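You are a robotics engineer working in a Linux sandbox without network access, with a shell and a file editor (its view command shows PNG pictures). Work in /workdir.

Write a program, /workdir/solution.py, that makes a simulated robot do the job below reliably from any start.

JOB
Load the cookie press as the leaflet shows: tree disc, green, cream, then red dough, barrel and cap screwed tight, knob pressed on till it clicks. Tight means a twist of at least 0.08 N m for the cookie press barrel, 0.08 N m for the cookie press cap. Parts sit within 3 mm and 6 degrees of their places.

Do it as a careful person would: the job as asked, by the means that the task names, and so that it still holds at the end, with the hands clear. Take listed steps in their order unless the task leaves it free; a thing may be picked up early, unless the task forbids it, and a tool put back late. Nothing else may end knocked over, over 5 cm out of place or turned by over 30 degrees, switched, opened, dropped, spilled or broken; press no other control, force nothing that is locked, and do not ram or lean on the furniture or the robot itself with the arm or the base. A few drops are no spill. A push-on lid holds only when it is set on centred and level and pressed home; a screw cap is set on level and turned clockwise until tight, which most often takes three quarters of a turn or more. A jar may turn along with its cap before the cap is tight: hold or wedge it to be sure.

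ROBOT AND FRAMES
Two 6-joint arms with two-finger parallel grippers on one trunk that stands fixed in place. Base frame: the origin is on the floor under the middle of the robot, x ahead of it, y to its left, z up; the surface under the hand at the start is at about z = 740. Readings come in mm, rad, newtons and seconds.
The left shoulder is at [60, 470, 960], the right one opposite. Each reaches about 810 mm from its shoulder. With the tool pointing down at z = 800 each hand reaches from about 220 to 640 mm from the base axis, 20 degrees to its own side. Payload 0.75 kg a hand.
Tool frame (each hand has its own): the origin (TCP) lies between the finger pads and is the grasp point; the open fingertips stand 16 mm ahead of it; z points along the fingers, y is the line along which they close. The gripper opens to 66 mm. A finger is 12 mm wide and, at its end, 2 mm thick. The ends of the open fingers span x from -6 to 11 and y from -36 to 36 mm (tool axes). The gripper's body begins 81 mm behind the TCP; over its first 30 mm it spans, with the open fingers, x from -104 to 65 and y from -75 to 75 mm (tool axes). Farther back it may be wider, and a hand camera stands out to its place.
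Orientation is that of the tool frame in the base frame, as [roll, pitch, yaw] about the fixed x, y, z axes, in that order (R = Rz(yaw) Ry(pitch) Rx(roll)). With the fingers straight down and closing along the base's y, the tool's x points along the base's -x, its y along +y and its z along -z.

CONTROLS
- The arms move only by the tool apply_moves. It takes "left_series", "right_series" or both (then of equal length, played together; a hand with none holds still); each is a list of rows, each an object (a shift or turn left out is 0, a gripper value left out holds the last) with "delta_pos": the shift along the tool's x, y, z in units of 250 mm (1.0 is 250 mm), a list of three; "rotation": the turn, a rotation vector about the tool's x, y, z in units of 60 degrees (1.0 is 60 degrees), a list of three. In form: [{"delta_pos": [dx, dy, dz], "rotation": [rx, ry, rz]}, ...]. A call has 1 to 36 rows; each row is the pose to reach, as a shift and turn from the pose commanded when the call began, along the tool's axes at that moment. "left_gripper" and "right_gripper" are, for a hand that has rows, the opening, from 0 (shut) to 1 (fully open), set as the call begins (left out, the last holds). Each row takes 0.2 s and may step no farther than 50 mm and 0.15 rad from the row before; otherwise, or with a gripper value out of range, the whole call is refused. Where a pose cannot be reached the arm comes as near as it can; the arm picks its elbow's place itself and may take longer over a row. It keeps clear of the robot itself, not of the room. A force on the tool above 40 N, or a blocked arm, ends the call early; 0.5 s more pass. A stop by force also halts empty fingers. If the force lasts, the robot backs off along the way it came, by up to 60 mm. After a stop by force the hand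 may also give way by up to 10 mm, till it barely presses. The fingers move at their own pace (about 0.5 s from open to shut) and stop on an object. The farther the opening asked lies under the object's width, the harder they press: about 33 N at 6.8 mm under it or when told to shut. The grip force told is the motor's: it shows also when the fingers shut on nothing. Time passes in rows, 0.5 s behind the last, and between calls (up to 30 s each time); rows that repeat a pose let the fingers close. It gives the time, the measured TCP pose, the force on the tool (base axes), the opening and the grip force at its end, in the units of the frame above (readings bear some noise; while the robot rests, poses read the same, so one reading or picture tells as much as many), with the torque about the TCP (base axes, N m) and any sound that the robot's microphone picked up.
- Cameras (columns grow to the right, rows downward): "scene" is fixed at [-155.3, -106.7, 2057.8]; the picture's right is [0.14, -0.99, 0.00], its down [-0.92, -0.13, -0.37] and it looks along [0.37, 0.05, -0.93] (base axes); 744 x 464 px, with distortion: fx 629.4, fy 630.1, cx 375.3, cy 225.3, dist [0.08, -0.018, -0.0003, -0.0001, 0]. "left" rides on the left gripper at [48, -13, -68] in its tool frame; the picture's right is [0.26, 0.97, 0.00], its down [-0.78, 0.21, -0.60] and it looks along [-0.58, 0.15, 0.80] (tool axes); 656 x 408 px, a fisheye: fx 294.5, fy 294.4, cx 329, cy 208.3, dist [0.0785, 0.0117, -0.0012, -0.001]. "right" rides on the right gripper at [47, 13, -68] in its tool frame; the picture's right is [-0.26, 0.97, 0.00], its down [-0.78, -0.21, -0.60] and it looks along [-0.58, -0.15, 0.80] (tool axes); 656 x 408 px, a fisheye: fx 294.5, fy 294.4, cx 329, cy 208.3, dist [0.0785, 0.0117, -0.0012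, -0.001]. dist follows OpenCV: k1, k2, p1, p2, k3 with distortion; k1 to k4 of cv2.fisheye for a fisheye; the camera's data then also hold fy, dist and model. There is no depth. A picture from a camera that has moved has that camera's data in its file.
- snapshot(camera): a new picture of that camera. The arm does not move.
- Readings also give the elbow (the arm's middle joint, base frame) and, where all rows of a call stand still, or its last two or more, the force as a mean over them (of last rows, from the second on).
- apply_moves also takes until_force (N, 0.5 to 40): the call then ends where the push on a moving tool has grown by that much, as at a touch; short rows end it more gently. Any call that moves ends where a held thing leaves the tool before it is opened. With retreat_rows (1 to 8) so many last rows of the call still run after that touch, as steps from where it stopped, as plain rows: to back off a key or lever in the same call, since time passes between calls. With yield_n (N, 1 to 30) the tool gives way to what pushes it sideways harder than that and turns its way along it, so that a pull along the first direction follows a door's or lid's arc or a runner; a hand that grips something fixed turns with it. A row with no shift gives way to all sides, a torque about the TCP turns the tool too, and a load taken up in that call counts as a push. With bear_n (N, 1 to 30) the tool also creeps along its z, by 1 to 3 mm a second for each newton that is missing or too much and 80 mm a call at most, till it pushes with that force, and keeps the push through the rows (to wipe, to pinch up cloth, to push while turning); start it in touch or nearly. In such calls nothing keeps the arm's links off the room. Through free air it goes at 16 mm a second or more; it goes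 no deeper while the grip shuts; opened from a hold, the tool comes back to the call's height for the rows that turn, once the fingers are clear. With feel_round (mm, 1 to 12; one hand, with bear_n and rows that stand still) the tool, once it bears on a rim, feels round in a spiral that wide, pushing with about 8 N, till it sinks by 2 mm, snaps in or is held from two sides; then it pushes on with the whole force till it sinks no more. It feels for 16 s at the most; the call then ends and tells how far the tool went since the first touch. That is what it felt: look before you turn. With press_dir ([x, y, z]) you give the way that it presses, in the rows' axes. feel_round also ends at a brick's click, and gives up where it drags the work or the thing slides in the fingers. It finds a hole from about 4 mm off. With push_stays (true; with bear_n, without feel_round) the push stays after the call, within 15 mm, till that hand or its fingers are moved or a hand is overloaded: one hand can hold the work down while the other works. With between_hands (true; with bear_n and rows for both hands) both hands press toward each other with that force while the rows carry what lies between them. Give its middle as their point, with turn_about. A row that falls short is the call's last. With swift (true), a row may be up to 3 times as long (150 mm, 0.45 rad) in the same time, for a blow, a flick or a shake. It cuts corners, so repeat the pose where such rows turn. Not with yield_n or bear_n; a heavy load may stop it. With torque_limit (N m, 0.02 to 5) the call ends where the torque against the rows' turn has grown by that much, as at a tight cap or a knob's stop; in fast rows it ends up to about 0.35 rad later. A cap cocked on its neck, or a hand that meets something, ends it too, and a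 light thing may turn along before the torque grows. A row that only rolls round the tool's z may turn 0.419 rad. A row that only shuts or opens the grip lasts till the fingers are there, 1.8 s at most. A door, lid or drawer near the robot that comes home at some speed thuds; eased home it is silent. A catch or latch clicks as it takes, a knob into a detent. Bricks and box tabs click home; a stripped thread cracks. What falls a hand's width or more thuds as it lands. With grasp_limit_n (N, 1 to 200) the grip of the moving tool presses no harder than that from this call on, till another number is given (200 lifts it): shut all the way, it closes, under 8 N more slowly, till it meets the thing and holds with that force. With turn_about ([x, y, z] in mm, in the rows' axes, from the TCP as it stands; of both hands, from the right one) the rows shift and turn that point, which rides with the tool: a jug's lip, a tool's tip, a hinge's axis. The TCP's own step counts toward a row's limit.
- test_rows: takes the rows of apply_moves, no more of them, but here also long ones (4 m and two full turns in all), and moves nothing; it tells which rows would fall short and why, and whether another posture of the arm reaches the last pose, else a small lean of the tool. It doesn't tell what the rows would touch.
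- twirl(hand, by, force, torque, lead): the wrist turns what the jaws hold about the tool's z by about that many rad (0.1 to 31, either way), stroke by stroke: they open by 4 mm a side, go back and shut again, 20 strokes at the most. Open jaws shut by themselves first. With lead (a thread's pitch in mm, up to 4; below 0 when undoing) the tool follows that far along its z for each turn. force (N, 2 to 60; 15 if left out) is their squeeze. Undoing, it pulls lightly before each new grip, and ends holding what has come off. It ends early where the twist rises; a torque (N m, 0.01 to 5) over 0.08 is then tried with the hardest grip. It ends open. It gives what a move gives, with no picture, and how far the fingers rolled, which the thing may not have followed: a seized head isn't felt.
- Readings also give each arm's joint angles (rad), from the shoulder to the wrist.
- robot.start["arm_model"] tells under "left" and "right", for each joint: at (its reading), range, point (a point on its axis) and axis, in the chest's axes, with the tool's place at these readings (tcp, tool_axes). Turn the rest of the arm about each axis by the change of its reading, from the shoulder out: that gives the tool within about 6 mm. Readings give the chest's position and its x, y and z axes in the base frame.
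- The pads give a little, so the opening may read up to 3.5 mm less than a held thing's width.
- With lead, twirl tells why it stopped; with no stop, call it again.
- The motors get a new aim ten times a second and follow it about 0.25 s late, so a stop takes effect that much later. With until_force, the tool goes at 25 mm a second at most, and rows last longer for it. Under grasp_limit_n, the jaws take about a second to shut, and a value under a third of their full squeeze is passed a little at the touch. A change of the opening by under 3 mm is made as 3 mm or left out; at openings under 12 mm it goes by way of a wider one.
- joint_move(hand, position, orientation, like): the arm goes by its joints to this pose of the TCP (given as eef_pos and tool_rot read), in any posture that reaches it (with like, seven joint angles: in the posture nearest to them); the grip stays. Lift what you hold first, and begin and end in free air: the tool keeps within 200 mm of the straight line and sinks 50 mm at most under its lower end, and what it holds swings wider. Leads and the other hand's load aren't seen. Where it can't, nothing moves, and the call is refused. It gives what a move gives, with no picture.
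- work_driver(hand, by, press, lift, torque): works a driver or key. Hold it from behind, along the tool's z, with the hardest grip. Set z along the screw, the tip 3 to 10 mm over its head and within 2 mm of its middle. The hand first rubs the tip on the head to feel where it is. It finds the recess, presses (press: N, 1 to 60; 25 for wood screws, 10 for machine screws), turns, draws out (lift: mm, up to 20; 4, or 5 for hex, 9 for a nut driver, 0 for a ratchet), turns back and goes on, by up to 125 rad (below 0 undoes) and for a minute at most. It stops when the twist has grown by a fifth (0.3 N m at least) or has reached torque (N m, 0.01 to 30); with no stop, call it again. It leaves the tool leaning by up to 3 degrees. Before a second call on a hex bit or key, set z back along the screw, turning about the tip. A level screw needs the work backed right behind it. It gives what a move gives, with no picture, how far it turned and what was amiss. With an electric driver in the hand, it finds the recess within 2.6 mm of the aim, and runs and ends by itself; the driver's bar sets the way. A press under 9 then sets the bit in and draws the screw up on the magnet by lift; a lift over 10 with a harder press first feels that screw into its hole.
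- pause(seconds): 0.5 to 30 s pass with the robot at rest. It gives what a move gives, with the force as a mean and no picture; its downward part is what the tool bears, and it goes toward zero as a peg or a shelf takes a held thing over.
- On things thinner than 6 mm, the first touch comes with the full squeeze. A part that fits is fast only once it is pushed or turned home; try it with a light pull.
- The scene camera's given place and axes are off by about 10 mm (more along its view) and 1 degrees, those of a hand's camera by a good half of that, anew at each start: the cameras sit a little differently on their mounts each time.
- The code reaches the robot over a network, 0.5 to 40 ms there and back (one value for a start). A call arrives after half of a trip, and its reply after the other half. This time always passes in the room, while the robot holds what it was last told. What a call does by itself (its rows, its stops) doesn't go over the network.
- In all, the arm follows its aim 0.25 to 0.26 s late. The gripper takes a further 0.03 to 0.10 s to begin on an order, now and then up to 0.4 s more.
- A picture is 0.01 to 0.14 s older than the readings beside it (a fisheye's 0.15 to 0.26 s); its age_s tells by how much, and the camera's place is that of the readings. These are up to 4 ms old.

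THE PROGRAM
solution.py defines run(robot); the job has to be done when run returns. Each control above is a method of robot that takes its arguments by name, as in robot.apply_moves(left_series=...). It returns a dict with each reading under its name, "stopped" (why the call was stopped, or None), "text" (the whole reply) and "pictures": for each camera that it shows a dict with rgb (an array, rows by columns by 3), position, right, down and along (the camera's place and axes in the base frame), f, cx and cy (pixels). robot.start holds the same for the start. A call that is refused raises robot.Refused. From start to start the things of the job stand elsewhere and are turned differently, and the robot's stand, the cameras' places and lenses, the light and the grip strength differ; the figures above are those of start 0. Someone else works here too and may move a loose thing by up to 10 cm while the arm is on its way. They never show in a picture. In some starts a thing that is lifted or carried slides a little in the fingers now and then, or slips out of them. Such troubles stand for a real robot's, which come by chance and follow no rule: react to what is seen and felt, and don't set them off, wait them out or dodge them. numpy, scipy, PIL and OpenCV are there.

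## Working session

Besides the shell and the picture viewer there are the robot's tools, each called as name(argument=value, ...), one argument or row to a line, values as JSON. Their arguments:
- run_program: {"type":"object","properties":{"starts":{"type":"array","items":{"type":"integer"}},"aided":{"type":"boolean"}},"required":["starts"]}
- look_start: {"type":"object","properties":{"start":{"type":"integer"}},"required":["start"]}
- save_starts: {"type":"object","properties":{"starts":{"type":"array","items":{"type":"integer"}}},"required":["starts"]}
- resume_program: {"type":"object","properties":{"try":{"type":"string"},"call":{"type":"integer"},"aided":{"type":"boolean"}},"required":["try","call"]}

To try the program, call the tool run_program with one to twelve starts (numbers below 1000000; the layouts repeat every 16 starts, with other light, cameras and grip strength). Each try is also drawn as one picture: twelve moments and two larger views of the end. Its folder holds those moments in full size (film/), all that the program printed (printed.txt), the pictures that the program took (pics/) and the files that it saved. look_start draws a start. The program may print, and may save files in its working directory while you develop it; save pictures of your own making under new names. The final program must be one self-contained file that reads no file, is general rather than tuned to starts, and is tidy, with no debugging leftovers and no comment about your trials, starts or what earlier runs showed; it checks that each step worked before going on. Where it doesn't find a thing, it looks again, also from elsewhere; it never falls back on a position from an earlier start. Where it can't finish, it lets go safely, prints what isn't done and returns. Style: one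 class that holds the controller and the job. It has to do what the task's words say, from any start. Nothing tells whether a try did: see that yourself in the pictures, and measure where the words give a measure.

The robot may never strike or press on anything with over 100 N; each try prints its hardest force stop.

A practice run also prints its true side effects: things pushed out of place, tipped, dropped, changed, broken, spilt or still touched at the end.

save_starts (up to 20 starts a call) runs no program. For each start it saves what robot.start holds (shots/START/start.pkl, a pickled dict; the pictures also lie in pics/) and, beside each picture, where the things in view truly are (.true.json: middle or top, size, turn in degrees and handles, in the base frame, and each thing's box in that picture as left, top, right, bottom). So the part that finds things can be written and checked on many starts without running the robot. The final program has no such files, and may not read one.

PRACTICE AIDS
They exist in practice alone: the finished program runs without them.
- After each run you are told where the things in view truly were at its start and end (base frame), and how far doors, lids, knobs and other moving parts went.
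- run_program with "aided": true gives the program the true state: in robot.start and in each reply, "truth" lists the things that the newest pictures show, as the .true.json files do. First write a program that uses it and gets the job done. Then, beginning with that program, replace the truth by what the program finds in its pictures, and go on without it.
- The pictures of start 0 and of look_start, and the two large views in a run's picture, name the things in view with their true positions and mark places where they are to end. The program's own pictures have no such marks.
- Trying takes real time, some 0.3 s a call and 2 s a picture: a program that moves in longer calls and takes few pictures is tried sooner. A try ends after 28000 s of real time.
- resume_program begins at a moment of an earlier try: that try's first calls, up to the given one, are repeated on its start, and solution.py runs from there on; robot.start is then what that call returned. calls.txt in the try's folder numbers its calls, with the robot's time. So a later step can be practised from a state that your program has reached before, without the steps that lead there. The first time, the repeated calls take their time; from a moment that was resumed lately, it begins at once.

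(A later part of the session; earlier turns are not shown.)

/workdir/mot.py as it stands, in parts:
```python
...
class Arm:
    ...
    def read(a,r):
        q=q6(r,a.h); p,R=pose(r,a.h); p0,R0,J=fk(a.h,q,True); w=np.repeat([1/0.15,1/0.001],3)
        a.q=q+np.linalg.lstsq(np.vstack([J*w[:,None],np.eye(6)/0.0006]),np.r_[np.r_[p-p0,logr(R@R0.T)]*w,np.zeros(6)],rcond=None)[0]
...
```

```bash
cd /workdir; cat > tools/sum.py <<'E'
import re,sys,glob
for f in sorted(glob.glob(sys.argv[1]+'/log.txt')):
    L=open(f).read().splitlines(); print('==',f.split('/')[-2],L[-1][:14])
    prev=None; sinks=[]; lags=[]; n=0; aims=[]
    for l in L:
        t=l[12:].strip()
        if t.startswith(('! fit_','! recover','STOPPED','> tamp','> look_round','= locate')) or 'Traceback' in t or t=='= foot_follows  -> False':
            k=t[:60]
            if k!=prev: print('  ',l[:12],t[:125])
            prev=k
        if t.startswith('> enter'): sinks.append([])
        if t.startswith('= sink') and sinks: sinks[-1].append(t.split('->')[1].strip()[:3])
        if t.startswith('> screw_down'): lags.append([])
        if t.startswith('twist') and lags: lags[-1].append(int(t.split()[2]))
    print('   sinks',' '.join('/'.join(s) for s in sinks),'| lags',[(len(x),max(x[:-4] or [0]),x[-4:]) for x in lags],'| picks',sum('> pick' in l for l in L),'snap at',[L[i+1].split()[5] for i,l in enumerate(L) if 'heard: snap' in l and 'bear' in L[i+1]])
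E
python3 tools/sum.py 'runs/041_*'; grep -n -m1 -B14 'fell short' runs/041_start48/log.txt | cut -c1-150
```

```text
== 041_start48  708 1443.4  D
     60  125.4  = locate {'disc': ('disc', (-0.61, -0.27, 4.87)), 'flower': ('disc', (0.67, 0.04, 4.3)), 'star': ('disc', (0.0, -0.7, 5.1)), 
    163  298.0  = foot_follows  -> False
    369  667.3  ! fit_dough cream Trouble('a move fell short')
    370  669.5  > look_round
    412  776.2  = locate [flower,star,red,foot] [v75,v76,v77,v78] -> []
    425  795.2  ! fit_dough cream Trouble('a move fell short')
    426  797.3  > look_round
    468  903.3  = locate [flower,star,red,foot] [v98,v99,v100,v101] -> []
    481  921.9  ! fit_dough cream Trouble('a move fell short')
    482  924.1  > look_round
    524 1030.0  = locate [flower,star,red,foot] [v121,v122,v123,v124] -> []
    537 1048.9  ! fit_dough cream Trouble('a move fell short')
    538 1051.0  > look_round
    580 1158.4  = locate [flower,star,red,foot] [v144,v145,v146,v147] -> []
    593 1177.5  ! fit_dough cream Trouble('a move fell short')
    594 1179.6  > look_round
    636 1286.4  = locate [flower,star,red,foot] [v167,v168,v169,v170] -> []
    649 1305.0  ! fit_dough cream Trouble('a move fell short')
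    650 1307.2  > look_round
    692 1413.6  = locate [flower,star,red,foot] [v190,v191,v192,v193] -> []
    705 1432.9  ! fit_dough cream Trouble('a move fell short')
   sinks 0.4 6.0/6.2/5.6/4.9/0.9 2.4 | lags [(7, 20, [23, 19, 18, 16]), (17, 8, [7, 24, 25, 28])] | picks 16 snap at []
== 041_start53  575  977.3  D
     57  111.0  = locate {'disc': ('disc', (-0.61, -0.27, 4.87)), 'flower': ('disc', (0.67, 0.04, 4.3)), 'star': ('disc', (0.0, -0.7, 5.1)), 
    132  232.5  STOPPED stopped in row 3 (left hand): the held thing left the tool; the commanded pose is now the measured one
    134  234.0  ! fit_barrel barrel Trouble('the barrel has slipped from the hand')
    145  249.8  = locate [barrel] [v41,v42,v43,v44] -> []
    402  668.8  STOPPED stopped in row 3 (right hand): the held thing left the tool; the commanded pose is now the measured one
    404  670.2  ! fit_cap cap Trouble('the cap has slipped from the hand')
    415  689.5  = locate [cap] [v95,v96,v97,v98] -> []
   sinks 0.1 1.6 -0. -0. 1.2 2.5 0.0 0.7/-1. | lags [(17, 6, [1, 22, 28, 20]), (17, 10, [4, 33, 34, 30])] | picks 16 snap at ['16']
== 041_start55  573 1027.1  D
     60  126.3  = locate {'disc': ('disc', (-0.61, -0.27, 4.87)), 'flower': ('disc', (0.67, 0.04, 4.3)), 'star': ('disc', (0.0, -0.7, 5.1)), 
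    159  309.4  = foot_follows  -> False
   sinks 5.3/2.4 2.6 1.0 1.0 6.6/2.9 1.3 3.3 2.4 0.3/0.7 | lags [(7, 12, [22, 20, 22, 20]), (18, 10, [15, 22, 17, 23]), (17, 7, [1, 34, 30, 31])] | picks 14 snap at ['28']
== 041_start56  586 1068.7  D
     57  112.0  = locate {'disc': ('disc', (-0.61, -0.27, 4.87)), 'flower': ('disc', (0.67, 0.04, 4.3)), 'star': ('disc', (0.0, -0.7, 5.1)), 
    164  301.6  = foot_follows  -> False
   sinks -1. 1.5 0.6 -0. -0. 0.3 -1. 2.9 2.0/-0. | lags [(7, 20, [21, 20, 21, 16]), (17, 10, [4, 20, 22, 23]), (17, 9, [7, 33, 34, 28])] | picks 15 snap at ['12']
290- 356  652.3    > inspect right
291- 358  654.0         TRUTH green [308. -29. 932.] -> [295. -40. 778.] tilt 0 (v70)
292- 358  654.0      = refit foot [v70] 14.00 -> [297.5 -42.7 750.5] t0.4 m0.57 
293- 360  655.5      = refit foot [v70,v71] 1.00 -> [297.7 -42.5 751.1] t0.2 m0.60 
294- 362  656.9      = refit foot [v70,v71,v72] 1.00 -> [297.7 -42.4 751.4] t0.3 m0.60 
295- 362  656.9    = in_mouth green -> False 
296- 362  656.9    = seated green -> True 
297- 362  656.9  > fit_dough cream
298- 362  656.9    > move_press 
299- 362  656.9    = plan cream True -> hop(right g0 lean0 -> None) 
300- 362  656.9    > pick cream hop(right g0 lean0 -> None)
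301- 364  662.1      = refit cream [v73] -> [ 224.5 -383.2  750.1] t0.0 m0.79 
302- 365  664.7         ease [ 0.6 -0.2 -0.2]
303- 366  664.7      = refit cream [v74] 4.00 -> [ 224.5 -383.2  751. ] t0.0 m0.72 
304: 369  667.3    ! pick cream hop(right g0 lean0 -> None) Trouble('a move fell short')
```

```bash
cd /workdir && ls && ls runs | tail -8 && wc -l src/* && cat solution.py
```

```text
__pycache__
ba.pkl
build.py
dev.py
dv.py
exp.py
fing.pkl
kin.py
mot.py
pics
press.py
py
rec.py
runs
shapes.py
shots
solution.py
src
start0
tools
views.pkl
vis.py
040_start53
040_start54
040_start55
040_start56
041_start48
041_start53
041_start55
041_start56
  161 src/10_kin.py
  150 src/20_shapes.py
  228 src/30_camera.py
  164 src/40_find.py
  177 src/50_plan.py
   13 src/55_const.py
  167 src/60_motion.py
  143 src/65_survey.py
   99 src/70_handle.py
  189 src/75_fit.py
  222 src/80_job.py
    4 src/90_main.py
 1717 total
import sys; sys.path.insert(0,'/workdir')
import dev
def run(robot): dev.drive(robot)
```

```bash
cd /workdir && cat src/10_kin.py src/50_plan.py src/55_const.py src/60_motion.py
```

```text
"""Loads the cookie press: disc, barrel, three doughs, plunger, cap and knob.

Lengths are in mm, angles in rad and forces in N. Every part is a solid of revolution, and its
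pose is the middle of its underside together with the direction of its axis.
"""
import itertools
from types import SimpleNamespace as Record

import cv2
import numpy as np
from scipy.spatial.transform import Rotation

UP = np.array([0.0, 0.0, 1.0])
TABLE_Z, BOARD_Z = 740.0, 750.0
BOARD_HALF = np.array([165.0, 400.0])

# ---------------------------------------------------------------- kinematics

SIDE = {"left": -1.0, "right": 1.0}
SHOULDER = {hand: np.array([60.0, -470.0 * side, 960.0]) for hand, side in SIDE.items()}
UPPER_ARM, FOREARM, HAND = np.array([59.55, 0.0, 300.0]), 300.0, 199.8
JOINT_LOW = np.array([-2.4, -1.6, 0.45, -1.45, -1.5, -2.75])
JOINT_HIGH = np.array([2.4, 1.1, 2.85, 1.45, 2.05, 2.75])
FRICTION = np.array([2.0, 10.5, 8.0, 3.0, 4.5, 4.0]) * 1e-3  # how far each joint trails its aim
STIFFNESS = np.array([43.0, 265.0, 227.0, 10.4, 37.1, 10.4])  # N m per rad


def norm(v):
    return np.linalg.norm(v, axis=-1)


def unit(v):
    return v / (norm(v)[..., None] + 1e-12)


def rot(vector):
    return Rotation.from_rotvec(vector).as_matrix()


def unrot(matrix):
    return Rotation.from_matrix(matrix).as_rotvec()


def turn(axis, angle):
    """Rotation matrices about the x (0), y (1) or z (2) axis."""
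    i, j = (axis + 1) % 3, (axis + 2) % 3
    m = np.zeros(np.shape(angle) + (3, 3))
    m[..., axis, axis] = 1
    m[..., i, i] = m[..., j, j] = np.cos(angle)
    m[..., j, i] = np.sin(angle)
    m[..., i, j] = -m[..., j, i]
    return m


def frame(axis):
    """The smallest rotation that takes z to the given axis."""
    pivot = np.cross(UP, axis)
    if norm(pivot) < 1e-9:
        pivot = np.array([1e-9, 0.0, 0.0])
    return rot(pivot / norm(pivot) * np.arctan2(norm(pivot), axis[2]))


def heading(azimuth):
    return np.array([np.cos(azimuth), np.sin(azimuth), 0.0])


def bearing(hand, point):
    """Azimuth of a point as seen from that hand's shoulder."""
    d = point[:2] - SHOULDER[hand][:2]
    return np.arctan2(d[1], d[0])


def pointing(azimuth, tilt=0.0, roll=0.0):
    """Tool axes with the fingers down, leaning by tilt toward the azimuth, then rolled."""
    return turn(2, azimuth) @ turn(1, np.pi - tilt) @ turn(2, roll)


def forward(hand, q):
    """TCP, tool axes, elbow and wrist for joint angles q, one set or many."""
    s = SIDE[hand]
    upper = turn(2, s * q[..., 0]) @ turn(1, q[..., 1])
    fore = upper @ turn(1, q[..., 2])
    axes = fore @ turn(2, s * q[..., 3]) @ turn(1, q[..., 4]) @ turn(2, s * q[..., 5])
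    elbow = SHOULDER[hand] + upper @ UPPER_ARM
    wrist = elbow + fore[..., 2] * FOREARM
    return wrist + axes[..., 2] * HAND, axes, elbow, wrist


def jacobian(hand, q):
    """Shift (rows 0 to 2) and turn (rows 3 to 5) of the tool for each joint."""
    p, axes = forward(hand, q + np.vstack([np.zeros(6), np.eye(6) * 1e-6]))[:2]
    return np.hstack([p[1:] - p[0], unrot(axes[1:] @ axes[0].T)]).T * 1e6


def inverse(hand, p, axes):
    """Joint angles for tool poses; NaN where the arm is too short."""
    s = SIDE[hand]
    w = p - axes[..., 2] * HAND - SHOULDER[hand]
    upper, slant = norm(UPPER_ARM), np.arctan2(UPPER_ARM[0], UPPER_ARM[2])
    c = (norm(w) ** 2 - upper ** 2 - FOREARM ** 2) / (2 * upper * FOREARM)
    bend = np.arccos(np.where(abs(c) < 1, c, np.nan))
    swing = np.arctan2(w[..., 1], w[..., 0])
    lift = (np.arctan2(norm(w[..., :2]), w[..., 2])
            - np.arctan2(FOREARM * np.sin(bend), upper + FOREARM * np.cos(bend)))
    m = np.swapaxes(turn(2, swing) @ turn(1, lift + bend), -1, -2) @ axes
    k = np.where(m[..., 0, 2] < 0, -1.0, 1.0)
    return np.stack([s * swing, lift - slant, bend + slant,
                     s * np.arctan2(k * m[..., 1, 2], k * m[..., 0, 2]),
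                     k * np.arccos(np.clip(m[..., 2, 2], -1, 1)),
                     s * np.arctan2(k * m[..., 2, 1], -k * m[..., 2, 0])], -1)


def within_limits(q):
    return ((q > JOINT_LOW) & (q < JOINT_HIGH)).all(-1)


def radius(hand, point):
    return norm(point[..., :2] - SHOULDER[hand][:2])


def flex(arm, q):
    """True joint angles less the motors' readings: fixed offsets and sag under the arm's weight."""
    p, axes, _, wrist = forward(arm.hand, q)
    r = radius(arm.hand, p)
    error = np.zeros(q.shape) + arm.model[:6]
    error[..., 1] += arm.model[6] * r / 400
    error[..., 2] += arm.model[7] * (np.sin(q[..., 1] + q[..., 2]) + 0.4 * norm(axes[..., :2, 2]))
    error[..., 4] += arm.model[8] * (radius(arm.hand, wrist) - r) / 200
    return error


def tool_pose(arm, q=None):
    """True TCP and tool axes for motor readings q, by default the present ones."""
    q = arm.q if q is None else q
    p, axes = forward(arm.hand, q + flex(arm, q))[:2]
    return p + arm.model[9:12], axes


def solve(arm, p, axes):
    """Motor readings at which the tool truly has this pose."""
    q = inverse(arm.hand, p - arm.model[9:12], axes)
    return q - flex(arm, q - flex(arm, q))


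def read_joints(hand, reply):
    """Joint readings, sharpened by the reading of the tool's pose."""
    q = np.delete(np.array(reply[hand + "_joint angles"], float), 2)
    p, axes = forward(hand, q)[:2]
    told = Rotation.from_euler("xyz", reply[hand + "_tool_rot"]).as_matrix()
    weight = np.repeat([1 / 0.15, 1 / 0.001], 3)
    miss = np.r_[reply[hand + "_eef_pos"] - p, unrot(told @ axes.T)] * weight
    rows = np.vstack([jacobian(hand, q) * weight[:, None], np.eye(6) / 0.0006])
    return q + np.linalg.lstsq(rows, np.r_[miss, np.zeros(6)], rcond=None)[0]


def trail(arm, q):
    """Where the joints come to rest less their aim, for the arm's way of travel and push."""
    droop = np.array([0, -4 + 17 * radius(arm.hand, forward(arm.hand, q)[0]) / 400, 7, 0, 0, 0]) * 1e-3
    load = jacobian(arm.hand, q)[2] * arm.push / 1000 / STIFFNESS if arm.push else 0
    return droop - arm.way * FRICTION + arm.trim + load

# ---------------------------------------------------------------- planning

# The hand as boxes in tool axes: x range, z range, how far each reaches beyond a pad, and whether it spans both sides.
HAND_BOXES = np.array([(-3, 10, 5, 16, 5, 0), (-11, 15, -15, 5, 13, 0), (-20, 21, -40, -15, 24, 0), (-45, 28, -75, -40, 32, 1),
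                       (-108, 69, -111, -76, 46, 2), (-119, 60, -220, -100, 46, 2), (36, 78, -97, -57, 0, 2)], float)
# Grasps: the height on the part's axis, the tool's lean from that axis, and where that point lies in the tool's x and z.
# The first grasp of each kind is the one with which the part is fitted to the press.
LEANS = np.radians(np.arange(-170, 181, 10))
GRASPS = {
    "foot": [(20, lean, 3, 9) for lean in LEANS],
    "disc": [(1.5, 0, 3.5, 15.5)] + [(1.5, lean, 4, 16.5) for lean in LEANS[15:20]],
    "barrel": [(121, 0, 1, 0)] + [(62.5 + 30 * np.cos(lean), lean, 3, z) for lean in LEANS for z in (10, 3)],
    "dough": [(22, 0, 2, 10)] + [(14, lean, 3, 8) for lean in LEANS],
    "plunger": [(88, 0, 2, 4)] + [(45, lean, 3, 8) for lean in LEANS],
    "cap": [(10, 0, 1, 10)] + [(10, lean, 4, 11) for lean in LEANS],
    "knob": [(21, 0, 2, 8)] + [(21, lean, 3, 8) for lean in LEANS],
    "press": [(112, lean, 3, 3) for lean in LEANS],
}
# The width at which each kind is held, the squeeze, and the opening with which the hand comes and goes.
GRIPS = {"foot": (54.8, 20, 66), "disc": (45.6, 10, 66), "barrel": (45.4, 200, 66), "dough": (36.8, 5, 62),
         "plunger": (11.4, 200, 44), "cap": (54.0, 200, 66), "knob": (39.4, 200, 64), "press": (45.4, 200, 66)}


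def balls_of(bodies):
    """Spheres (x, y, z, radius) that cover the bodies."""
    return np.array([[*on_axis(body, z), r + body.doubt] for body in bodies for z, r in body.shape.balls]).reshape(-1, 4)


def headroom(board, points):
    """Distance of points from the board, the table, the leaflet behind them and the robot's own platform."""
    x, z = points[..., 0], points[..., 2]
    platform = np.maximum(x - 175, z - 840)
    leaflet = np.maximum(0.81 * (board[0] + 190 - x) + 0.58 * (z - TABLE_Z), z - 1015)
    return np.minimum(z - np.where(on_board(board, points, -4), BOARD_Z, TABLE_Z), np.minimum(platform, leaflet))


def clearance(p, axes, width, balls, board):
    """Least distance of the hand from the spheres and from the room, for each of many poses."""
    x0, x1, z0, z1, beyond, solid = HAND_BOXES.T
    y0, y1 = np.where(solid > 0, 0, width / 2), np.where(solid > 1, 33, width / 2) + beyond
    corners = [(x, y + width / 2, z) for hull in FINGER_HULLS for x, y, z in hull]
    corners += [(x, y1[i], z) for i in (4, 5, 6) for x in (x0[i], x1[i]) for z in (z0[i], z1[i])]
    corners = np.unique(np.vstack([corners, np.array(corners) * [1, -1, 1]]), axis=0)
    gap = headroom(board, p[:, None] + corners @ np.swapaxes(axes, 1, 2)).min(1)
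    x, y, z = np.moveaxis((balls[:, :3] - p[:, None]) @ axes, -1, 0)
    for box in zip(x0, x1, y0, y1, z0, z1):
        outside = sum((v - v.clip(box[2 * i], box[2 * i + 1])) ** 2 for i, v in enumerate((x, abs(y), z)))
        gap = np.minimum(gap, (np.sqrt(outside) - balls[:, 3]).min(1, initial=np.inf) - 3)
    return gap


def posture_cost(arm, p, axes, spare=0.0):
    """Zero for easy postures, rising near the joints' limits, infinite beyond them."""
    q = inverse(arm.hand, p - arm.model[9:12], axes) - arm.model[:6]
    low = np.maximum(JOINT_LOW, [-9, -9, 0.55, -9, 0.15, -9])
    room = np.nan_to_num(np.minimum(q - low, JOINT_HIGH - q).min(-1), nan=-1) - spare
    return np.where(room > 0, np.maximum(0.3 - room, 0), np.inf)


def pose_cost(arm, p, axes, width, balls, board, spare=0.0):
    """How awkward each tool pose is: for the joints, also when raised, by its tilt, and for lack of room."""
    p, axes = np.broadcast_arrays(p[..., None], axes)
    p, cost = p[..., 0], np.where(axes[..., 2, 2] < -0.15, 0.3 * (1 + axes[..., 2, 2]) + abs(axes[..., 2, 1]), np.inf)
    for lift in (0, 55):
        able = np.isfinite(cost)
        cost[able] += posture_cost(arm, p[able] + UP * lift, axes[able], spare)
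    able = np.isfinite(cost)
    gap = clearance(p[able], axes[able], width, balls, board) - 20 * spare
    cost[able] += np.where(gap > 0, np.maximum(6 - gap, 0) * 0.04, np.inf)
    return cost


def grasp_poses(body, grasps, turns):
    """Tool poses for each grasp and each turn about the body's axis; at turn 0 the fingers close level."""
    height, lean, x, z = np.array(grasps, float).T
    own = level_axes(body) @ turn(1, np.arccos(np.clip(body.axis[2], -1, 1)))
    axes = own @ turn(2, np.array(turns)) @ turn(1, np.pi - lean)[:, None]
    pads = axes[..., 0] * x[:, None, None] + axes[..., 2] * z[:, None, None]
    return on_axis(body, height[:, None, None]) - pads, axes


def grasped(shape, grasp):
    """The body, in tool axes, as a grasp is meant to hold it."""
    height, lean, x, z = GRASPS[shape.kind][grasp]
    axis = np.array([-np.sin(lean), 0, -np.cos(lean)])
    return make_body(shape, np.array([x, 0, z]) - axis * height, axis)


def tool_for(held, target, axes):
    """The tool pose nearest to axes that puts a body, given in tool axes, on its target pose."""
    pivot = np.cross(axes @ held.axis, target.axis)
    axes = rot(unit(pivot) * np.arctan2(norm(pivot), axes @ held.axis @ target.axis)) @ axes
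    return target.base - axes @ held.base, axes


def turns_for(body, fine):
    """The turns about a body's axis from which it is worth trying to take it."""
    if abs(body.axis[2]) > 0.99:
        return np.arange(0, 2 * np.pi, np.pi / (18 if fine else 8))
    near = np.arange(-0.5, 0.51, 0.1) if fine else np.zeros(1)
    return np.r_[near, near + np.pi]


def free_spots(board, pitch):
    return lattice(turn(2, board[2]), (120, 350, 0), pitch) + np.r_[board[:2], 0]


def elbow_room(body, spots, balls):
    """The gap between the spheres and a body that is shifted to each of the spots."""
    own = balls_of([body])
    centres = own[:, :3] + spots[:, None]
    return (norm(centres[:, :, None] - balls[:, :3]) - own[:, 3, None] - balls[:, 3]).min((1, 2), initial=np.inf)


def place_costs(arms, body, spots, balls, board):
    """For a body resting on each spot: the cost of each arm's and grasp's best turn, and that turn."""
    grasps, turns = GRASPS[body.shape.kind], turns_for(body, False)
    p, axes = grasp_poses(body, grasps, turns)
    cost = np.stack([pose_cost(arm, p + spots[:, None, None], axes, GRIPS[body.shape.kind][2], balls, board, 0.06)
                     for arm in arms], 1)
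    gap = elbow_room(body, spots, balls)
    crowding = np.where(gap > 15, np.maximum(70 - gap, 0) * 0.004, np.inf)
    return cost.min(-1) + crowding[:, None, None], turns[cost.argmin(-1)]


def plan_hop(arms, bodies, balls, board, fitter=None, spot_cost=None, held=None):
    """The next pick and place on the cheapest way to a goal, over any number of regrasps by either arm.

    The goal is the fitting grasp of the arm fitter, or else to stand upright where spot_cost is low. Bodies are
    the poses in which the part may be thought to lie; held is (arm, grasp) when it is in a hand already.
    """
    shape, spots = bodies[0].shape, free_spots(board, 30.0)
    grasps, width = GRASPS[shape.kind], GRIPS[shape.kind][2]
    poses = [grasp_poses(body, grasps, turns_for(body, True)) for body in bodies]
    if held is None:
        pick = np.array([[pose_cost(arm, *pose, width, balls, board) for pose in poses] for arm in arms])
    else:
        pick = np.full((2, 1, len(grasps), 1), np.inf)
        pick[arms.index(held[0]), 0, held[1]] = 0
    ending = np.full((2, len(grasps)), np.inf)
    if fitter is not None:
        ending[arms.index(fitter), 0] = 0
    rests, costs, turns, remaining, best = [], [], [], ending, None
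    for tilt in (None, *sorted(RESTS[shape.kind], key=np.sin)):
        if tilt is not None:
            for azimuth in np.arange(0, 6.28, np.pi / 4) if np.sin(tilt) > 0.01 else [0.0]:
                body = resting(shape, np.zeros(2), BOARD_Z, tilt, azimuth)
                some = spots[::4] if tilt else spots
                cost, angle = place_costs(arms, body, some, balls, board)
                rests += [(body, spot) for spot in some]
                costs, turns = costs + list(cost), turns + list(angle)
            table, goal = np.array(costs), np.full(len(rests), np.inf)
            if spot_cost is not None:
                goal[:len(spots)] = spot_cost(spots)
            for _ in range(5):
                onward = table + np.minimum(goal, 1 + (table + remaining).min((1, 2)))[:, None, None]
                remaining = np.minimum(ending, onward.min(0))
        total = pick + remaining[:, None, :, None]
        if total.min() < (0.8 if tilt is None else np.inf):
            best = np.unravel_index(total.argmin(), total.shape)
            break
    if best is None:
        return None
    a, b, g, t = best
    hop = Record(arm=arms[a], body=bodies[b], grasp=g, axes=poses[b][1][g, t], place=None)
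    if np.isinf(ending[a, g]):
        n = onward[:, a, g].argmin()
        hop.place = placed(*rests[n], np.eye(3))
        hop.place_axes = grasp_poses(hop.place, grasps[g:g + 1], [turns[n][a, g]])[1][0, 0]
    return hop


def station_cost(arm, spots, low, high):
    """How awkward it is for an arm to work straight down over each spot, between two heights of the TCP."""
    azimuth = np.array([bearing(arm.hand, spot) for spot in spots])
    cost = sum(posture_cost(arm, spots * [1, 1, 0] + UP * z, pointing(azimuth), 0.2) for z in (low, high))
    return np.where(spots[:, 0] > 285, cost, np.inf)
# Survey views: the spot aimed at, from the board's middle (ahead, to the arm's own side); the tool's
# azimuth, tilt and roll; the camera's distance.
SURVEY = [(-60, 320, 0, 0, 0, 330), (100, 300, 0, 0.1, 0, 330), (0, 250, 0, 0, 1.5, 310), (-110, 170, 0.3, 0.15, 2.7, 330),
          (110, 130, 0.2, 0.2, 0, 330), (-60, 50, 0.3, 0, 0, 320), (60, 60, 1.0, 0.45, 0.9, 380), (-20, 180, 0.5, 0, -1.6, 310),
          (60, 200, -0.4, 0.4, 0, 430)]

# Height of each part's underside over the foot's, when it is fitted, and of the barrel's mouth.
SEATS = {"foot": 0, "disc": 11, "barrel": 14, "green": 14, "cream": 42, "red": 70, "plunger": 98, "cap": 127, "knob": 185.5}
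MOUTH = 139.0
TIGHT = 0.16  # N m, twice what is asked
SHOULDER_ONLY = np.eye(6)[1]
# Where a part is tried after it has landed on a rim, in the tool's x and y.
DITHER = [(0, 0), (0, 0), (1, 0), (-1, 0), (0, 1), (0, -1), (1.8, 0.8), (-1.8, -0.8), (1.8, -0.8), (-1.8, 0.8)]
# ---------------------------------------------------------------- the job


class Trouble(Exception):
    """A step did not go as planned; it is begun again after a new look."""


class Lost(Trouble):
    """A part on the board is not where it was thought to be."""

    def __init__(self, name):
        super().__init__("the %s is not where it was" % name)
        self.name = name


class CookiePressLoader:
    """Drives both arms by their hand cameras and loads the press step by step."""

    def __init__(self, robot):
        self.robot, self.reply = robot, robot.start
        self.left, self.right = self.arms = [self.make_arm(hand) for hand in SIDE]
        self.board = None
        self.parts, self.pedestals, self.fitted, self.press_views = {}, [], [], []
        self.heard, self.cleared, self.ends_known = "", False, False

    def make_arm(self, hand):
        start, q = self.robot.start, read_joints(hand, self.robot.start)
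        picture, (p, axes) = start["pictures"][hand], forward(hand, q)[:2]
        camera = Rotation.from_matrix(np.c_[picture["right"], picture["down"], picture["along"]]).as_matrix()
        return Record(hand=hand, q=q, goal=q, aim=None, way=np.zeros(6), trim=np.zeros(6), push=0.0, held=None,
                      width=start[hand + "_width"], balance=np.ones(3), model=np.zeros(len(MODEL_SPREAD)),
                      mount=(axes.T @ (picture["position"] - p), axes.T @ camera))

    # ------------------------------------------------------------ motion

    def note(self, reply):
        self.reply = reply
        self.heard += "".join(line for line in reply["text"].splitlines() if line.startswith("heard"))
        for arm in self.arms:
            arm.q, arm.width = read_joints(arm.hand, reply), reply[arm.hand + "_width"]

    def anchor(self, arm):
        """Commands the arm to where it stands, so that later rows start from a known pose."""
        arm.goal, arm.way, arm.push = arm.q, np.zeros(6), 0.0
        arm.aim = arm.goal - trail(arm, arm.goal)
        p, axes = forward(arm.hand, arm.aim)[:2]
        try:
            self.note(self.robot.joint_move(hand=arm.hand, position=p.tolist(), like=np.insert(arm.aim, 2, 0).tolist(),
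                                            orientation=Rotation.from_matrix(axes).as_euler("xyz").tolist()))
        except self.robot.Refused:
            arm.aim = arm.q

    def play(self, arm, goals, **options):
        """Leads the joints through goals, aiming off for droop and friction. None relaxes them where they are."""
        aims = [arm.aim]
        for goal in goals:
            if goal is None:
                arm.way = np.zeros(6)
            else:
                arm.way, arm.goal = np.clip(arm.way + (goal - arm.goal) / 0.002, -1, 1), goal
            last, aim = aims[-1], arm.goal - trail(arm, arm.goal)
            p, axes = forward(arm.hand, np.array([last, aim]))[:2]
            count = int(max(norm(p[1] - p[0]) / 42, norm(unrot(axes[0].T @ axes[1])) / 0.13)) + 1
            aims += [last + (aim - last) * (i + 1) / count for i in range(count)]
        for first in range(0, len(aims) - 1, 36):
            p, axes = forward(arm.hand, np.array(aims[first:first + 37]))[:2]
            rows = [{"delta_pos": (axes[0].T @ (p[i] - p[0]) / 250).tolist(),
                     "rotation": (unrot(axes[0].T @ axes[i]) / np.radians(60)).tolist()} for i in range(1, len(p))]
            self.note(self.robot.apply_moves(**{arm.hand + "_series": rows}, **options))
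            if self.reply["stopped"] or "hand out of reach" in self.reply["text"]:
                reason = self.reply["stopped"] or "a move fell short"
                for each in self.arms:
                    self.anchor(each)
                if "left the tool" not in reason:
                    raise Trouble(reason)
                if arm.held:
                    arm.held.dropped = True
                    raise Trouble("the %s has slipped from the hand" % arm.held.name)
                nearest = np.argmin([np.inf if goal is None else abs(goal - arm.q).max() for goal in goals])
                return self.play(arm, goals[nearest:], **options)
        arm.aim = aims[-1]

    def line(self, arm, p, axes=None, step=25.0, start=None):
        """Joint goals that take the tool straight to a pose."""
        p0, axes0 = tool_pose(arm, arm.goal if start is None else start)
        spin = np.zeros(3) if axes is None else unrot(axes0.T @ axes)
        count = int(max(norm(p - p0) / step, norm(spin) / 0.1)) + 1
        t = np.arange(1, count + 1)[:, None] / count
        goals = solve(arm, p0 + (p - p0) * t, axes0 @ rot(spin * t))
        if np.isnan(goals).any():
            raise Trouble("a pose is out of reach")
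        return list(goals)

    def swing(self, arm, goal, start=None):
        """Joint goals that turn all joints evenly to a posture."""
        start = arm.goal if start is None else start
        p, axes = forward(arm.hand, np.linspace(start, goal, 9))[:2]
        angle = norm(unrot(np.swapaxes(axes[:-1], 1, 2) @ axes[1:])).max()
        return list(np.linspace(start, goal, int(8 * max(norm(np.diff(p, axis=0)).max() / 30, angle / 0.11)) + 2)[1:])

    def grip(self, arm, width, force=200):
        self.play(arm, [None])
        self.play(arm, [None], **{arm.hand + "_gripper": min(width / 66, 1.0)}, grasp_limit_n=force)

    def snap(self, arm):
        return make_view(arm, self.robot.snapshot(camera=arm.hand)["pictures"][arm.hand])

    def ease(self, arm, p, axes, back=UP * 14, learn=0.5):
        """Comes to rest at a pose from a little way back, each joint beyond its friction."""
        goal = solve(arm, p, axes)
        lead = solve(arm, p + back, axes) - goal
        if np.isnan(lead).any():
            raise Trouble("a pose is out of reach")
        lead = np.where(lead < -0.002, -1, 1) * np.maximum(abs(lead), [0.006, 0.01, 0.01, 0.012, 0.012, 0.012])
        ramp = [goal + lead * t for t in (1, 0.7, 0.45, 0.25, 0.1, 0, 0, 0)]
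        self.play(arm, self.line(arm, *tool_pose(arm, ramp[0]))[:-1] + ramp + [None])
        arm.trim = np.clip(arm.trim + learn * (arm.q - goal), -0.015, 0.015)

    def yield_to_work(self, arm):
        """Takes all strain off an arm that touches something, leaving it where it is."""
        arm.goal, arm.push = arm.q, 0.0
        self.play(arm, [None, None])

    def raised(self, arm, q, level):
        """The posture with the tool lifted to a level, drawn in toward the shoulder as far as it must be."""
        p, axes = tool_pose(arm, q)
        inward = -heading(bearing(arm.hand, p)) * np.arange(0, 200, 15.0)[:, None]
        options = solve(arm, p + UP * max(level - p[2], 0) + inward, np.tile(axes, (len(inward), 1, 1)))
        able = (options[:, 2] > min(q[2], 0.6) - 0.01) & (abs(options - q).max(1) < 1.2)
        return options[able.argmax()] if able.any() else q

    def room_along(self, arm, postures, balls):
        """The least gap that the hand and what it holds keep from everything on a path."""
        p, axes = tool_pose(arm, np.array(postures))
        gap = clearance(p, axes, arm.width if arm.held else 66, balls, self.board).min()
        for *centre, size in balls_of([arm.held.body] if arm.held else []):
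            points = p + axes @ centre
            gap = min(gap, headroom(self.board, points).min() - size, (norm(points[:, None] - balls[:, :3]) - balls[:, 3]).min() - size)
        return gap

    def travel(self, arm, goal, opening=None, rest=2):
        """Goes to a posture by the lowest way that is clear: up, across and down."""
        if np.isnan(goal).any():
            raise Trouble("a pose is out of reach")
        for other in self.arms:
            if other is not arm and not other.held and abs(other.goal - self.park_pose(other)).max() > 0.1:
                self.follow_route(other, self.park_pose(other), 66, 0)
        self.follow_route(arm, goal, opening, rest)

    def follow_route(self, arm, goal, opening, rest):
        balls, routes = balls_of([*self.parts.values(), *self.pedestals]), []
        for level in (0, 830, 860, 890, 920, 950, 985, 1020, 1060, 1100):
            up, down = self.raised(arm, arm.goal, level), self.raised(arm, goal, level)
            crossing = self.swing(arm, down, up)
            routes.append((self.room_along(arm, crossing, balls), self.swing(arm, up) + crossing + self.swing(arm, goal, down)))
            if routes[-1][0] > 18:
                break
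        options = {} if opening is None or arm.held else {arm.hand + "_gripper": opening / 66}
        self.play(arm, max(routes, key=lambda route: route[0])[1] + [goal] * rest, **options)

    def back_off(self, arm, distance):
        p, axes = tool_pose(arm, arm.goal)
        self.play(arm, self.line(arm, p - axes[:, 2] * distance, step=15))

    def lift(self, arm, height, step=12.0):
        self.play(arm, self.line(arm, tool_pose(arm, arm.goal)[0] + UP * height, step=step))
```

```bash
cd /workdir && cat src/65_survey.py src/70_handle.py
```

```text
    # ------------------------------------------------------------ looking

    def park_pose(self, arm):
        return solve(arm, np.array([250.0, -470 * SIDE[arm.hand], 1040.0]), pointing(0.0))

    def viewpoint(self, arm, target, azimuth, tilt, roll, distance):
        """A posture whose camera has the target well in view, leaning the tool out as far as it must."""
        for lean in np.arange(0, 1.2, 0.1):
            axes = rot(np.cross(heading(bearing(arm.hand, target)), UP) * lean) @ pointing(azimuth, tilt, roll)
            ray = axes @ unit(np.array([-0.38, 0.1 * -SIDE[arm.hand], 1.0]))
            q = solve(arm, target - ray * distance - axes @ arm.mount[0], axes)
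            if within_limits(q):
                return q
        return None

    def viewpoints(self, arm, wishes):
        """Postures for those of the wished views that keep the hand well above everything."""
        extra = max([865.0] + [on_axis(body, body.shape.height)[2] for body in self.parts.values()]) - 865
        postures = [self.viewpoint(arm, *wish[:-1], wish[-1] + extra) for wish in wishes]
        poses = [(q, tool_pose(arm, q)[0]) for q in postures if q is not None]
        return [q for q, p in poses if p[2] > 925 + extra and p[0] < self.board[0] + 65 + (p[2] - TABLE_Z) * 0.72]

    def board_postures(self, arm, shift=(0, 0)):
        s = SIDE[arm.hand]
        return self.viewpoints(arm, [(np.r_[self.board[:2] + shift + [ahead, -s * aside], BOARD_Z], s * azimuth, tilt, s * roll, distance)
                                     for ahead, aside, azimuth, tilt, roll, distance in SURVEY])

    def survey_views(self, arm, postures):
        views = []
        for i, q in enumerate(postures):
            self.play(arm, self.swing(arm, q) + [q, q], **{arm.hand + "_gripper": 1.0 if i % 3 == 0 else 0.2})
            views.append(self.snap(arm))
        self.play(arm, self.swing(arm, self.park_pose(arm)), **{arm.hand + "_gripper": 1.0})
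        return views

    def survey(self):
        """Looks the board over with both hand cameras, calibrates the arms by it and finds the parts."""
        for arm in self.arms:
            self.anchor(arm)
            self.play(arm, self.line(arm, np.r_[tool_pose(arm)[0][:2], max(tool_pose(arm)[0][2], 1040)]))
            self.play(arm, self.swing(arm, self.park_pose(arm)))
        views = []
        for arm in self.arms:
            s = SIDE[arm.hand]
            mine = self.survey_views(arm, [solve(arm, np.array([x, -s * y, 1040.0]), pointing(0.0))
                                           for x, y in ((230, 390), (400, 300), (260, 100))])
            find_mount(arm, mine)
            views += mine
        self.board = find_board(views)
        for arm in self.arms:
            views += self.survey_views(arm, self.board_postures(arm))
        calibrate(self.arms, views, self.board, [], (60, 40, 25, 15, 8, 4, 3))
        for arm in self.arms:
            arm.balance = find_balance([view for view in views if view.arm is arm], self.board)
        missing = self.locate(PARTS, views)
        landmarks = [body for body in self.parts.values() if body.axis[2] > 0.999 and body.match > 0.5]
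        for body in landmarks:
            body.axis, body.base[2] = UP, np.round(body.base[2], -1)
        calibrate(self.arms, views, self.board, landmarks, (4, 3, 2, 2))
        if missing:
            self.look_round()
        self.pedestals = [self.parts[name] for name in ("disc", "flower", "star") if name in self.parts]

    def locate(self, names, views):
        """Confirms the named parts where they were, or else searches the views for them. Returns those not surely found."""
        chart, sought, unsure = tint_map(views, self.board), {}, []
        for name in names:
            old = self.parts.pop(name, None)
            body = old and find_again(old, views, self.others(name))
            if body:
                self.parts[name] = body
            else:
                sought[name] = old
        for name, old in sought.items():
            shape = old.shape if old else SHAPES[PARTS[name][0]]
            body = find_part(name, shape, views, self.board, chart, self.others(name), [middle(old)] if old else [])
            if body or old:
                self.parts[name] = body or old
            if not body or body.match < sure_match(shape):
                unsure.append(name)
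        return unsure

    def views_from(self, arm, postures):
        views = []
        for i, q in enumerate(postures):
            self.travel(arm, q, 66 if i % 3 == 0 else 14)
            views.append(self.snap(arm))
        return views

    def look_round(self):
        """Looks for all loose parts again, and once more from elsewhere if one is missing."""
        names, views = [name for name in PARTS if name not in self.fitted], []
        for shift in ((25, 30), (-70, -40)):
            if names:
                for arm in self.arms:
                    views += self.views_from(arm, self.board_postures(arm, shift))
                names = self.locate(names, views)
        for name in names:
            if name not in SEATS:
                self.parts.pop(name, None)
            elif name not in self.parts:
                raise Trouble("the %s is nowhere to be seen" % name)
            else:
                self.parts[name].doubt = 0.0

    def look_for(self, name):
        """Searches for a part round the place where it was last seen, and then all over the board."""
        spot = np.r_[middle(self.parts[name])[:2], BOARD_Z]
        arm = min(self.arms, key=lambda arm: radius(arm.hand, spot))
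        azimuth = bearing(arm.hand, spot)
        views = self.views_from(arm, self.viewpoints(arm, [(spot + heading(azimuth + angle) * 50, azimuth, 0.0, roll, 350)
                                                           for angle, roll in ((0, 0), (1.6, 0.7), (3.1, 0), (-1.6, -0.7))]))
        if len(views) < 3 or self.locate([name], views):
            self.look_round()

    def watch(self, arm):
        """Takes a picture and makes sure that no bare board shows in it where a part should be."""
        view = self.snap(arm)
        near = {name: body for name, body in self.parts.items() if norm(middle(body) - view.eye) < 350 and not body.doubt}
        bodies, masked = [*near.values()] + ([placed(arm.held.body, *tool_pose(arm))] if arm.held else []), Record(**vars(view))
        mask_fingers(masked, [body for body in bodies if body.shape.kind in ("barrel", "press")])
        for name, body in near.items():
            if is_missing(body, masked):
                raise Lost(name)
        return view

    def others(self, name):
        return [body for other, body in self.parts.items() if other != name]

    def screens(self, name, view):
        """The bodies that may hide a part in a view, with the one in that hand."""
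        near = [body for body in self.others(name) if norm(middle(body) - middle(self.parts[name])) < 220]
        return near + ([placed(view.arm.held.body, *tool_pose(view.arm, view.q))] if view.arm.held else [])

    def refit(self, name, views, reach=7.0):
        """Finds a part again in close views, near where it was."""
        body, screens = self.parts[name], self.screens(name, views[-1])
        body = settle_fit(search_body(body, views, lattice(np.eye(3), (reach, reach, 0), 0.7), screens), views, screens)
        if body.match < 0.7 * sure_match(body.shape):
            raise Lost(name)
        self.parts[name] = body
        return body

    # ------------------------------------------------------------ picking and placing

    def holds(self, arm):
        """Whether the fingers stand as wide as the part that they should hold."""
        kind = arm.held.body.shape.kind
        return not arm.held.dropped and -(7.5 if kind == "dough" else 4.5) < arm.width - GRIPS[kind][0] < 2.5

    def check_grip(self, arm):
        if not self.holds(arm):
            raise Trouble("the %s is not in the hand" % arm.held.name)

    def gauge(self, arm, views):
        """Measures how the held part sits between the fingers, in which it may have slid or swung."""
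        self.check_grip(arm)
        views, pads, found = [in_tool_axes(view) for view in views], np.array([3.0, 0, 8]), []
        for angle in np.arange(-4, 5) * (0.06 if arm.held.body.shape.height > 60 else 0.1):
            swung = placed(arm.held.body, pads - turn(1, angle) @ pads, turn(1, angle))
            body = search_body(swung, views, lattice(np.eye(3), (6, 0, 9), 0.6))
            found.append((body.support - 0.12 * abs(angle), body))
        body = max(found, key=lambda pair: pair[0])[1]
        arm.held.body = fit_body(body, views, (3, 0.3, 3, 0.006, 0.06, 0.003), reaches=(5, 4, 3, 2))

    def pick(self, name, hop):
        """Looks at a part twice on the way in, takes it and lifts it."""
        arm, axes, self.parts[name] = hop.arm, hop.axes, hop.body
        meant, opening = grasped(hop.body.shape, hop.grasp), GRIPS[hop.body.shape.kind][2]
        p, axes = tool_for(meant, hop.body, axes)
        far = [q for q in (solve(arm, p - axes[:, 2] * back, axes) for back in (95, 80, 65, 50)) if q[2] > 0.5]
        self.travel(arm, far[0] if far else np.full(6, np.nan), opening)
        p, axes = tool_for(meant, self.refit(name, [self.watch(arm)]), axes)
        self.ease(arm, p - axes[:, 2] * 36, axes)
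        self.close_on(arm, name, self.refit(name, [self.watch(arm)], 4.0), hop.grasp, axes)
        del self.parts[name]
        self.lift(arm, 30)

    def close_on(self, arm, name, body, grasp, axes):
        p, axes = tool_for(grasped(body.shape, grasp), body, axes)
        self.ease(arm, p - UP * 2.5 * (name == "disc"), axes, unit(UP - axes[:, 2]) * 14, learn=0)
        self.grip(arm, 0, GRIPS[body.shape.kind][1])
        self.play(arm, [None] * 2)
        body = seen_from(body, *tool_pose(arm))
        body.axis, body.base[1] = unit(body.axis * [1, 0, 1]), 0
        arm.held = Record(name=name, body=body, grasp=grasp, dropped=False)
        self.check_grip(arm)

    def let_go(self, arm):
        """Opens the fingers and notes where the part was left."""
        held, arm.held = arm.held, None
        if held.name not in self.fitted:
            self.parts[held.name] = come_to_rest(placed(held.body, *tool_pose(arm)))
        self.grip(arm, GRIPS[held.body.shape.kind][2])

    def put(self, arm, hop):
        """Sets the held part down on the board."""
        p, axes = tool_for(arm.held.body, hop.place, hop.place_axes)
        self.travel(arm, solve(arm, p + UP * 35, axes), rest=0)
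        self.ease(arm, p + UP * 20, axes)
        self.gauge(arm, [self.watch(arm)])
        p, axes = tool_for(arm.held.body, hop.place, axes)
        self.ease(arm, p - UP * 1.5, axes, learn=0)
        self.yield_to_work(arm)
        self.let_go(arm)
        self.back_off(arm, 50)

    def plan(self, name, either_end=False, **goal):
        holder = next((arm for arm in self.arms if arm.held and arm.held.name == name), None)
        body = placed(holder.held.body, *tool_pose(holder)) if holder else self.parts[name]
        bodies = [body, flipped(body)] if either_end and not holder else [body]
        hop = plan_hop(self.arms, bodies, balls_of(self.others(name) + self.pedestals * (name != "disc")), self.board,
                       held=(holder, holder.held.grasp) if holder else None, **goal)
        if hop is None:
            raise Trouble("no way to take the %s" % name)
        return hop

    def fetch(self, name, arm, either_end=False):
        """Gets a part into an arm's fitting grasp, setting it down on the way as often as needed."""
        for _ in range(6):
            hop = self.plan(name, either_end, fitter=arm)
            if not hop.arm.held:
                self.pick(name, hop)
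            if hop.place is None:
                return
            self.put(hop.arm, hop)
        raise Trouble("the %s can't be brought to hand" % name)

    def shift(self, name, spot_cost):
        """Stands a part upright on a spot of low cost, unless it stands well already."""
        for _ in range(6):
            body = self.parts.get(name)
            if body and body.axis[2] > 0.99 and on_board(self.board, body.base, 30) and \
                    np.isfinite(spot_cost(body.base + lattice(np.eye(3), (8, 8, 0), 8.0))).any():
                return
            hop = self.plan(name, PARTS[name][0] == "dough", spot_cost=spot_cost)
            if not hop.arm.held:
                self.pick(name, hop)
            self.put(hop.arm, hop)
            self.press_views = [] if name == "foot" else self.press_views
        raise Trouble("the %s can't be brought to its place" % name)
```

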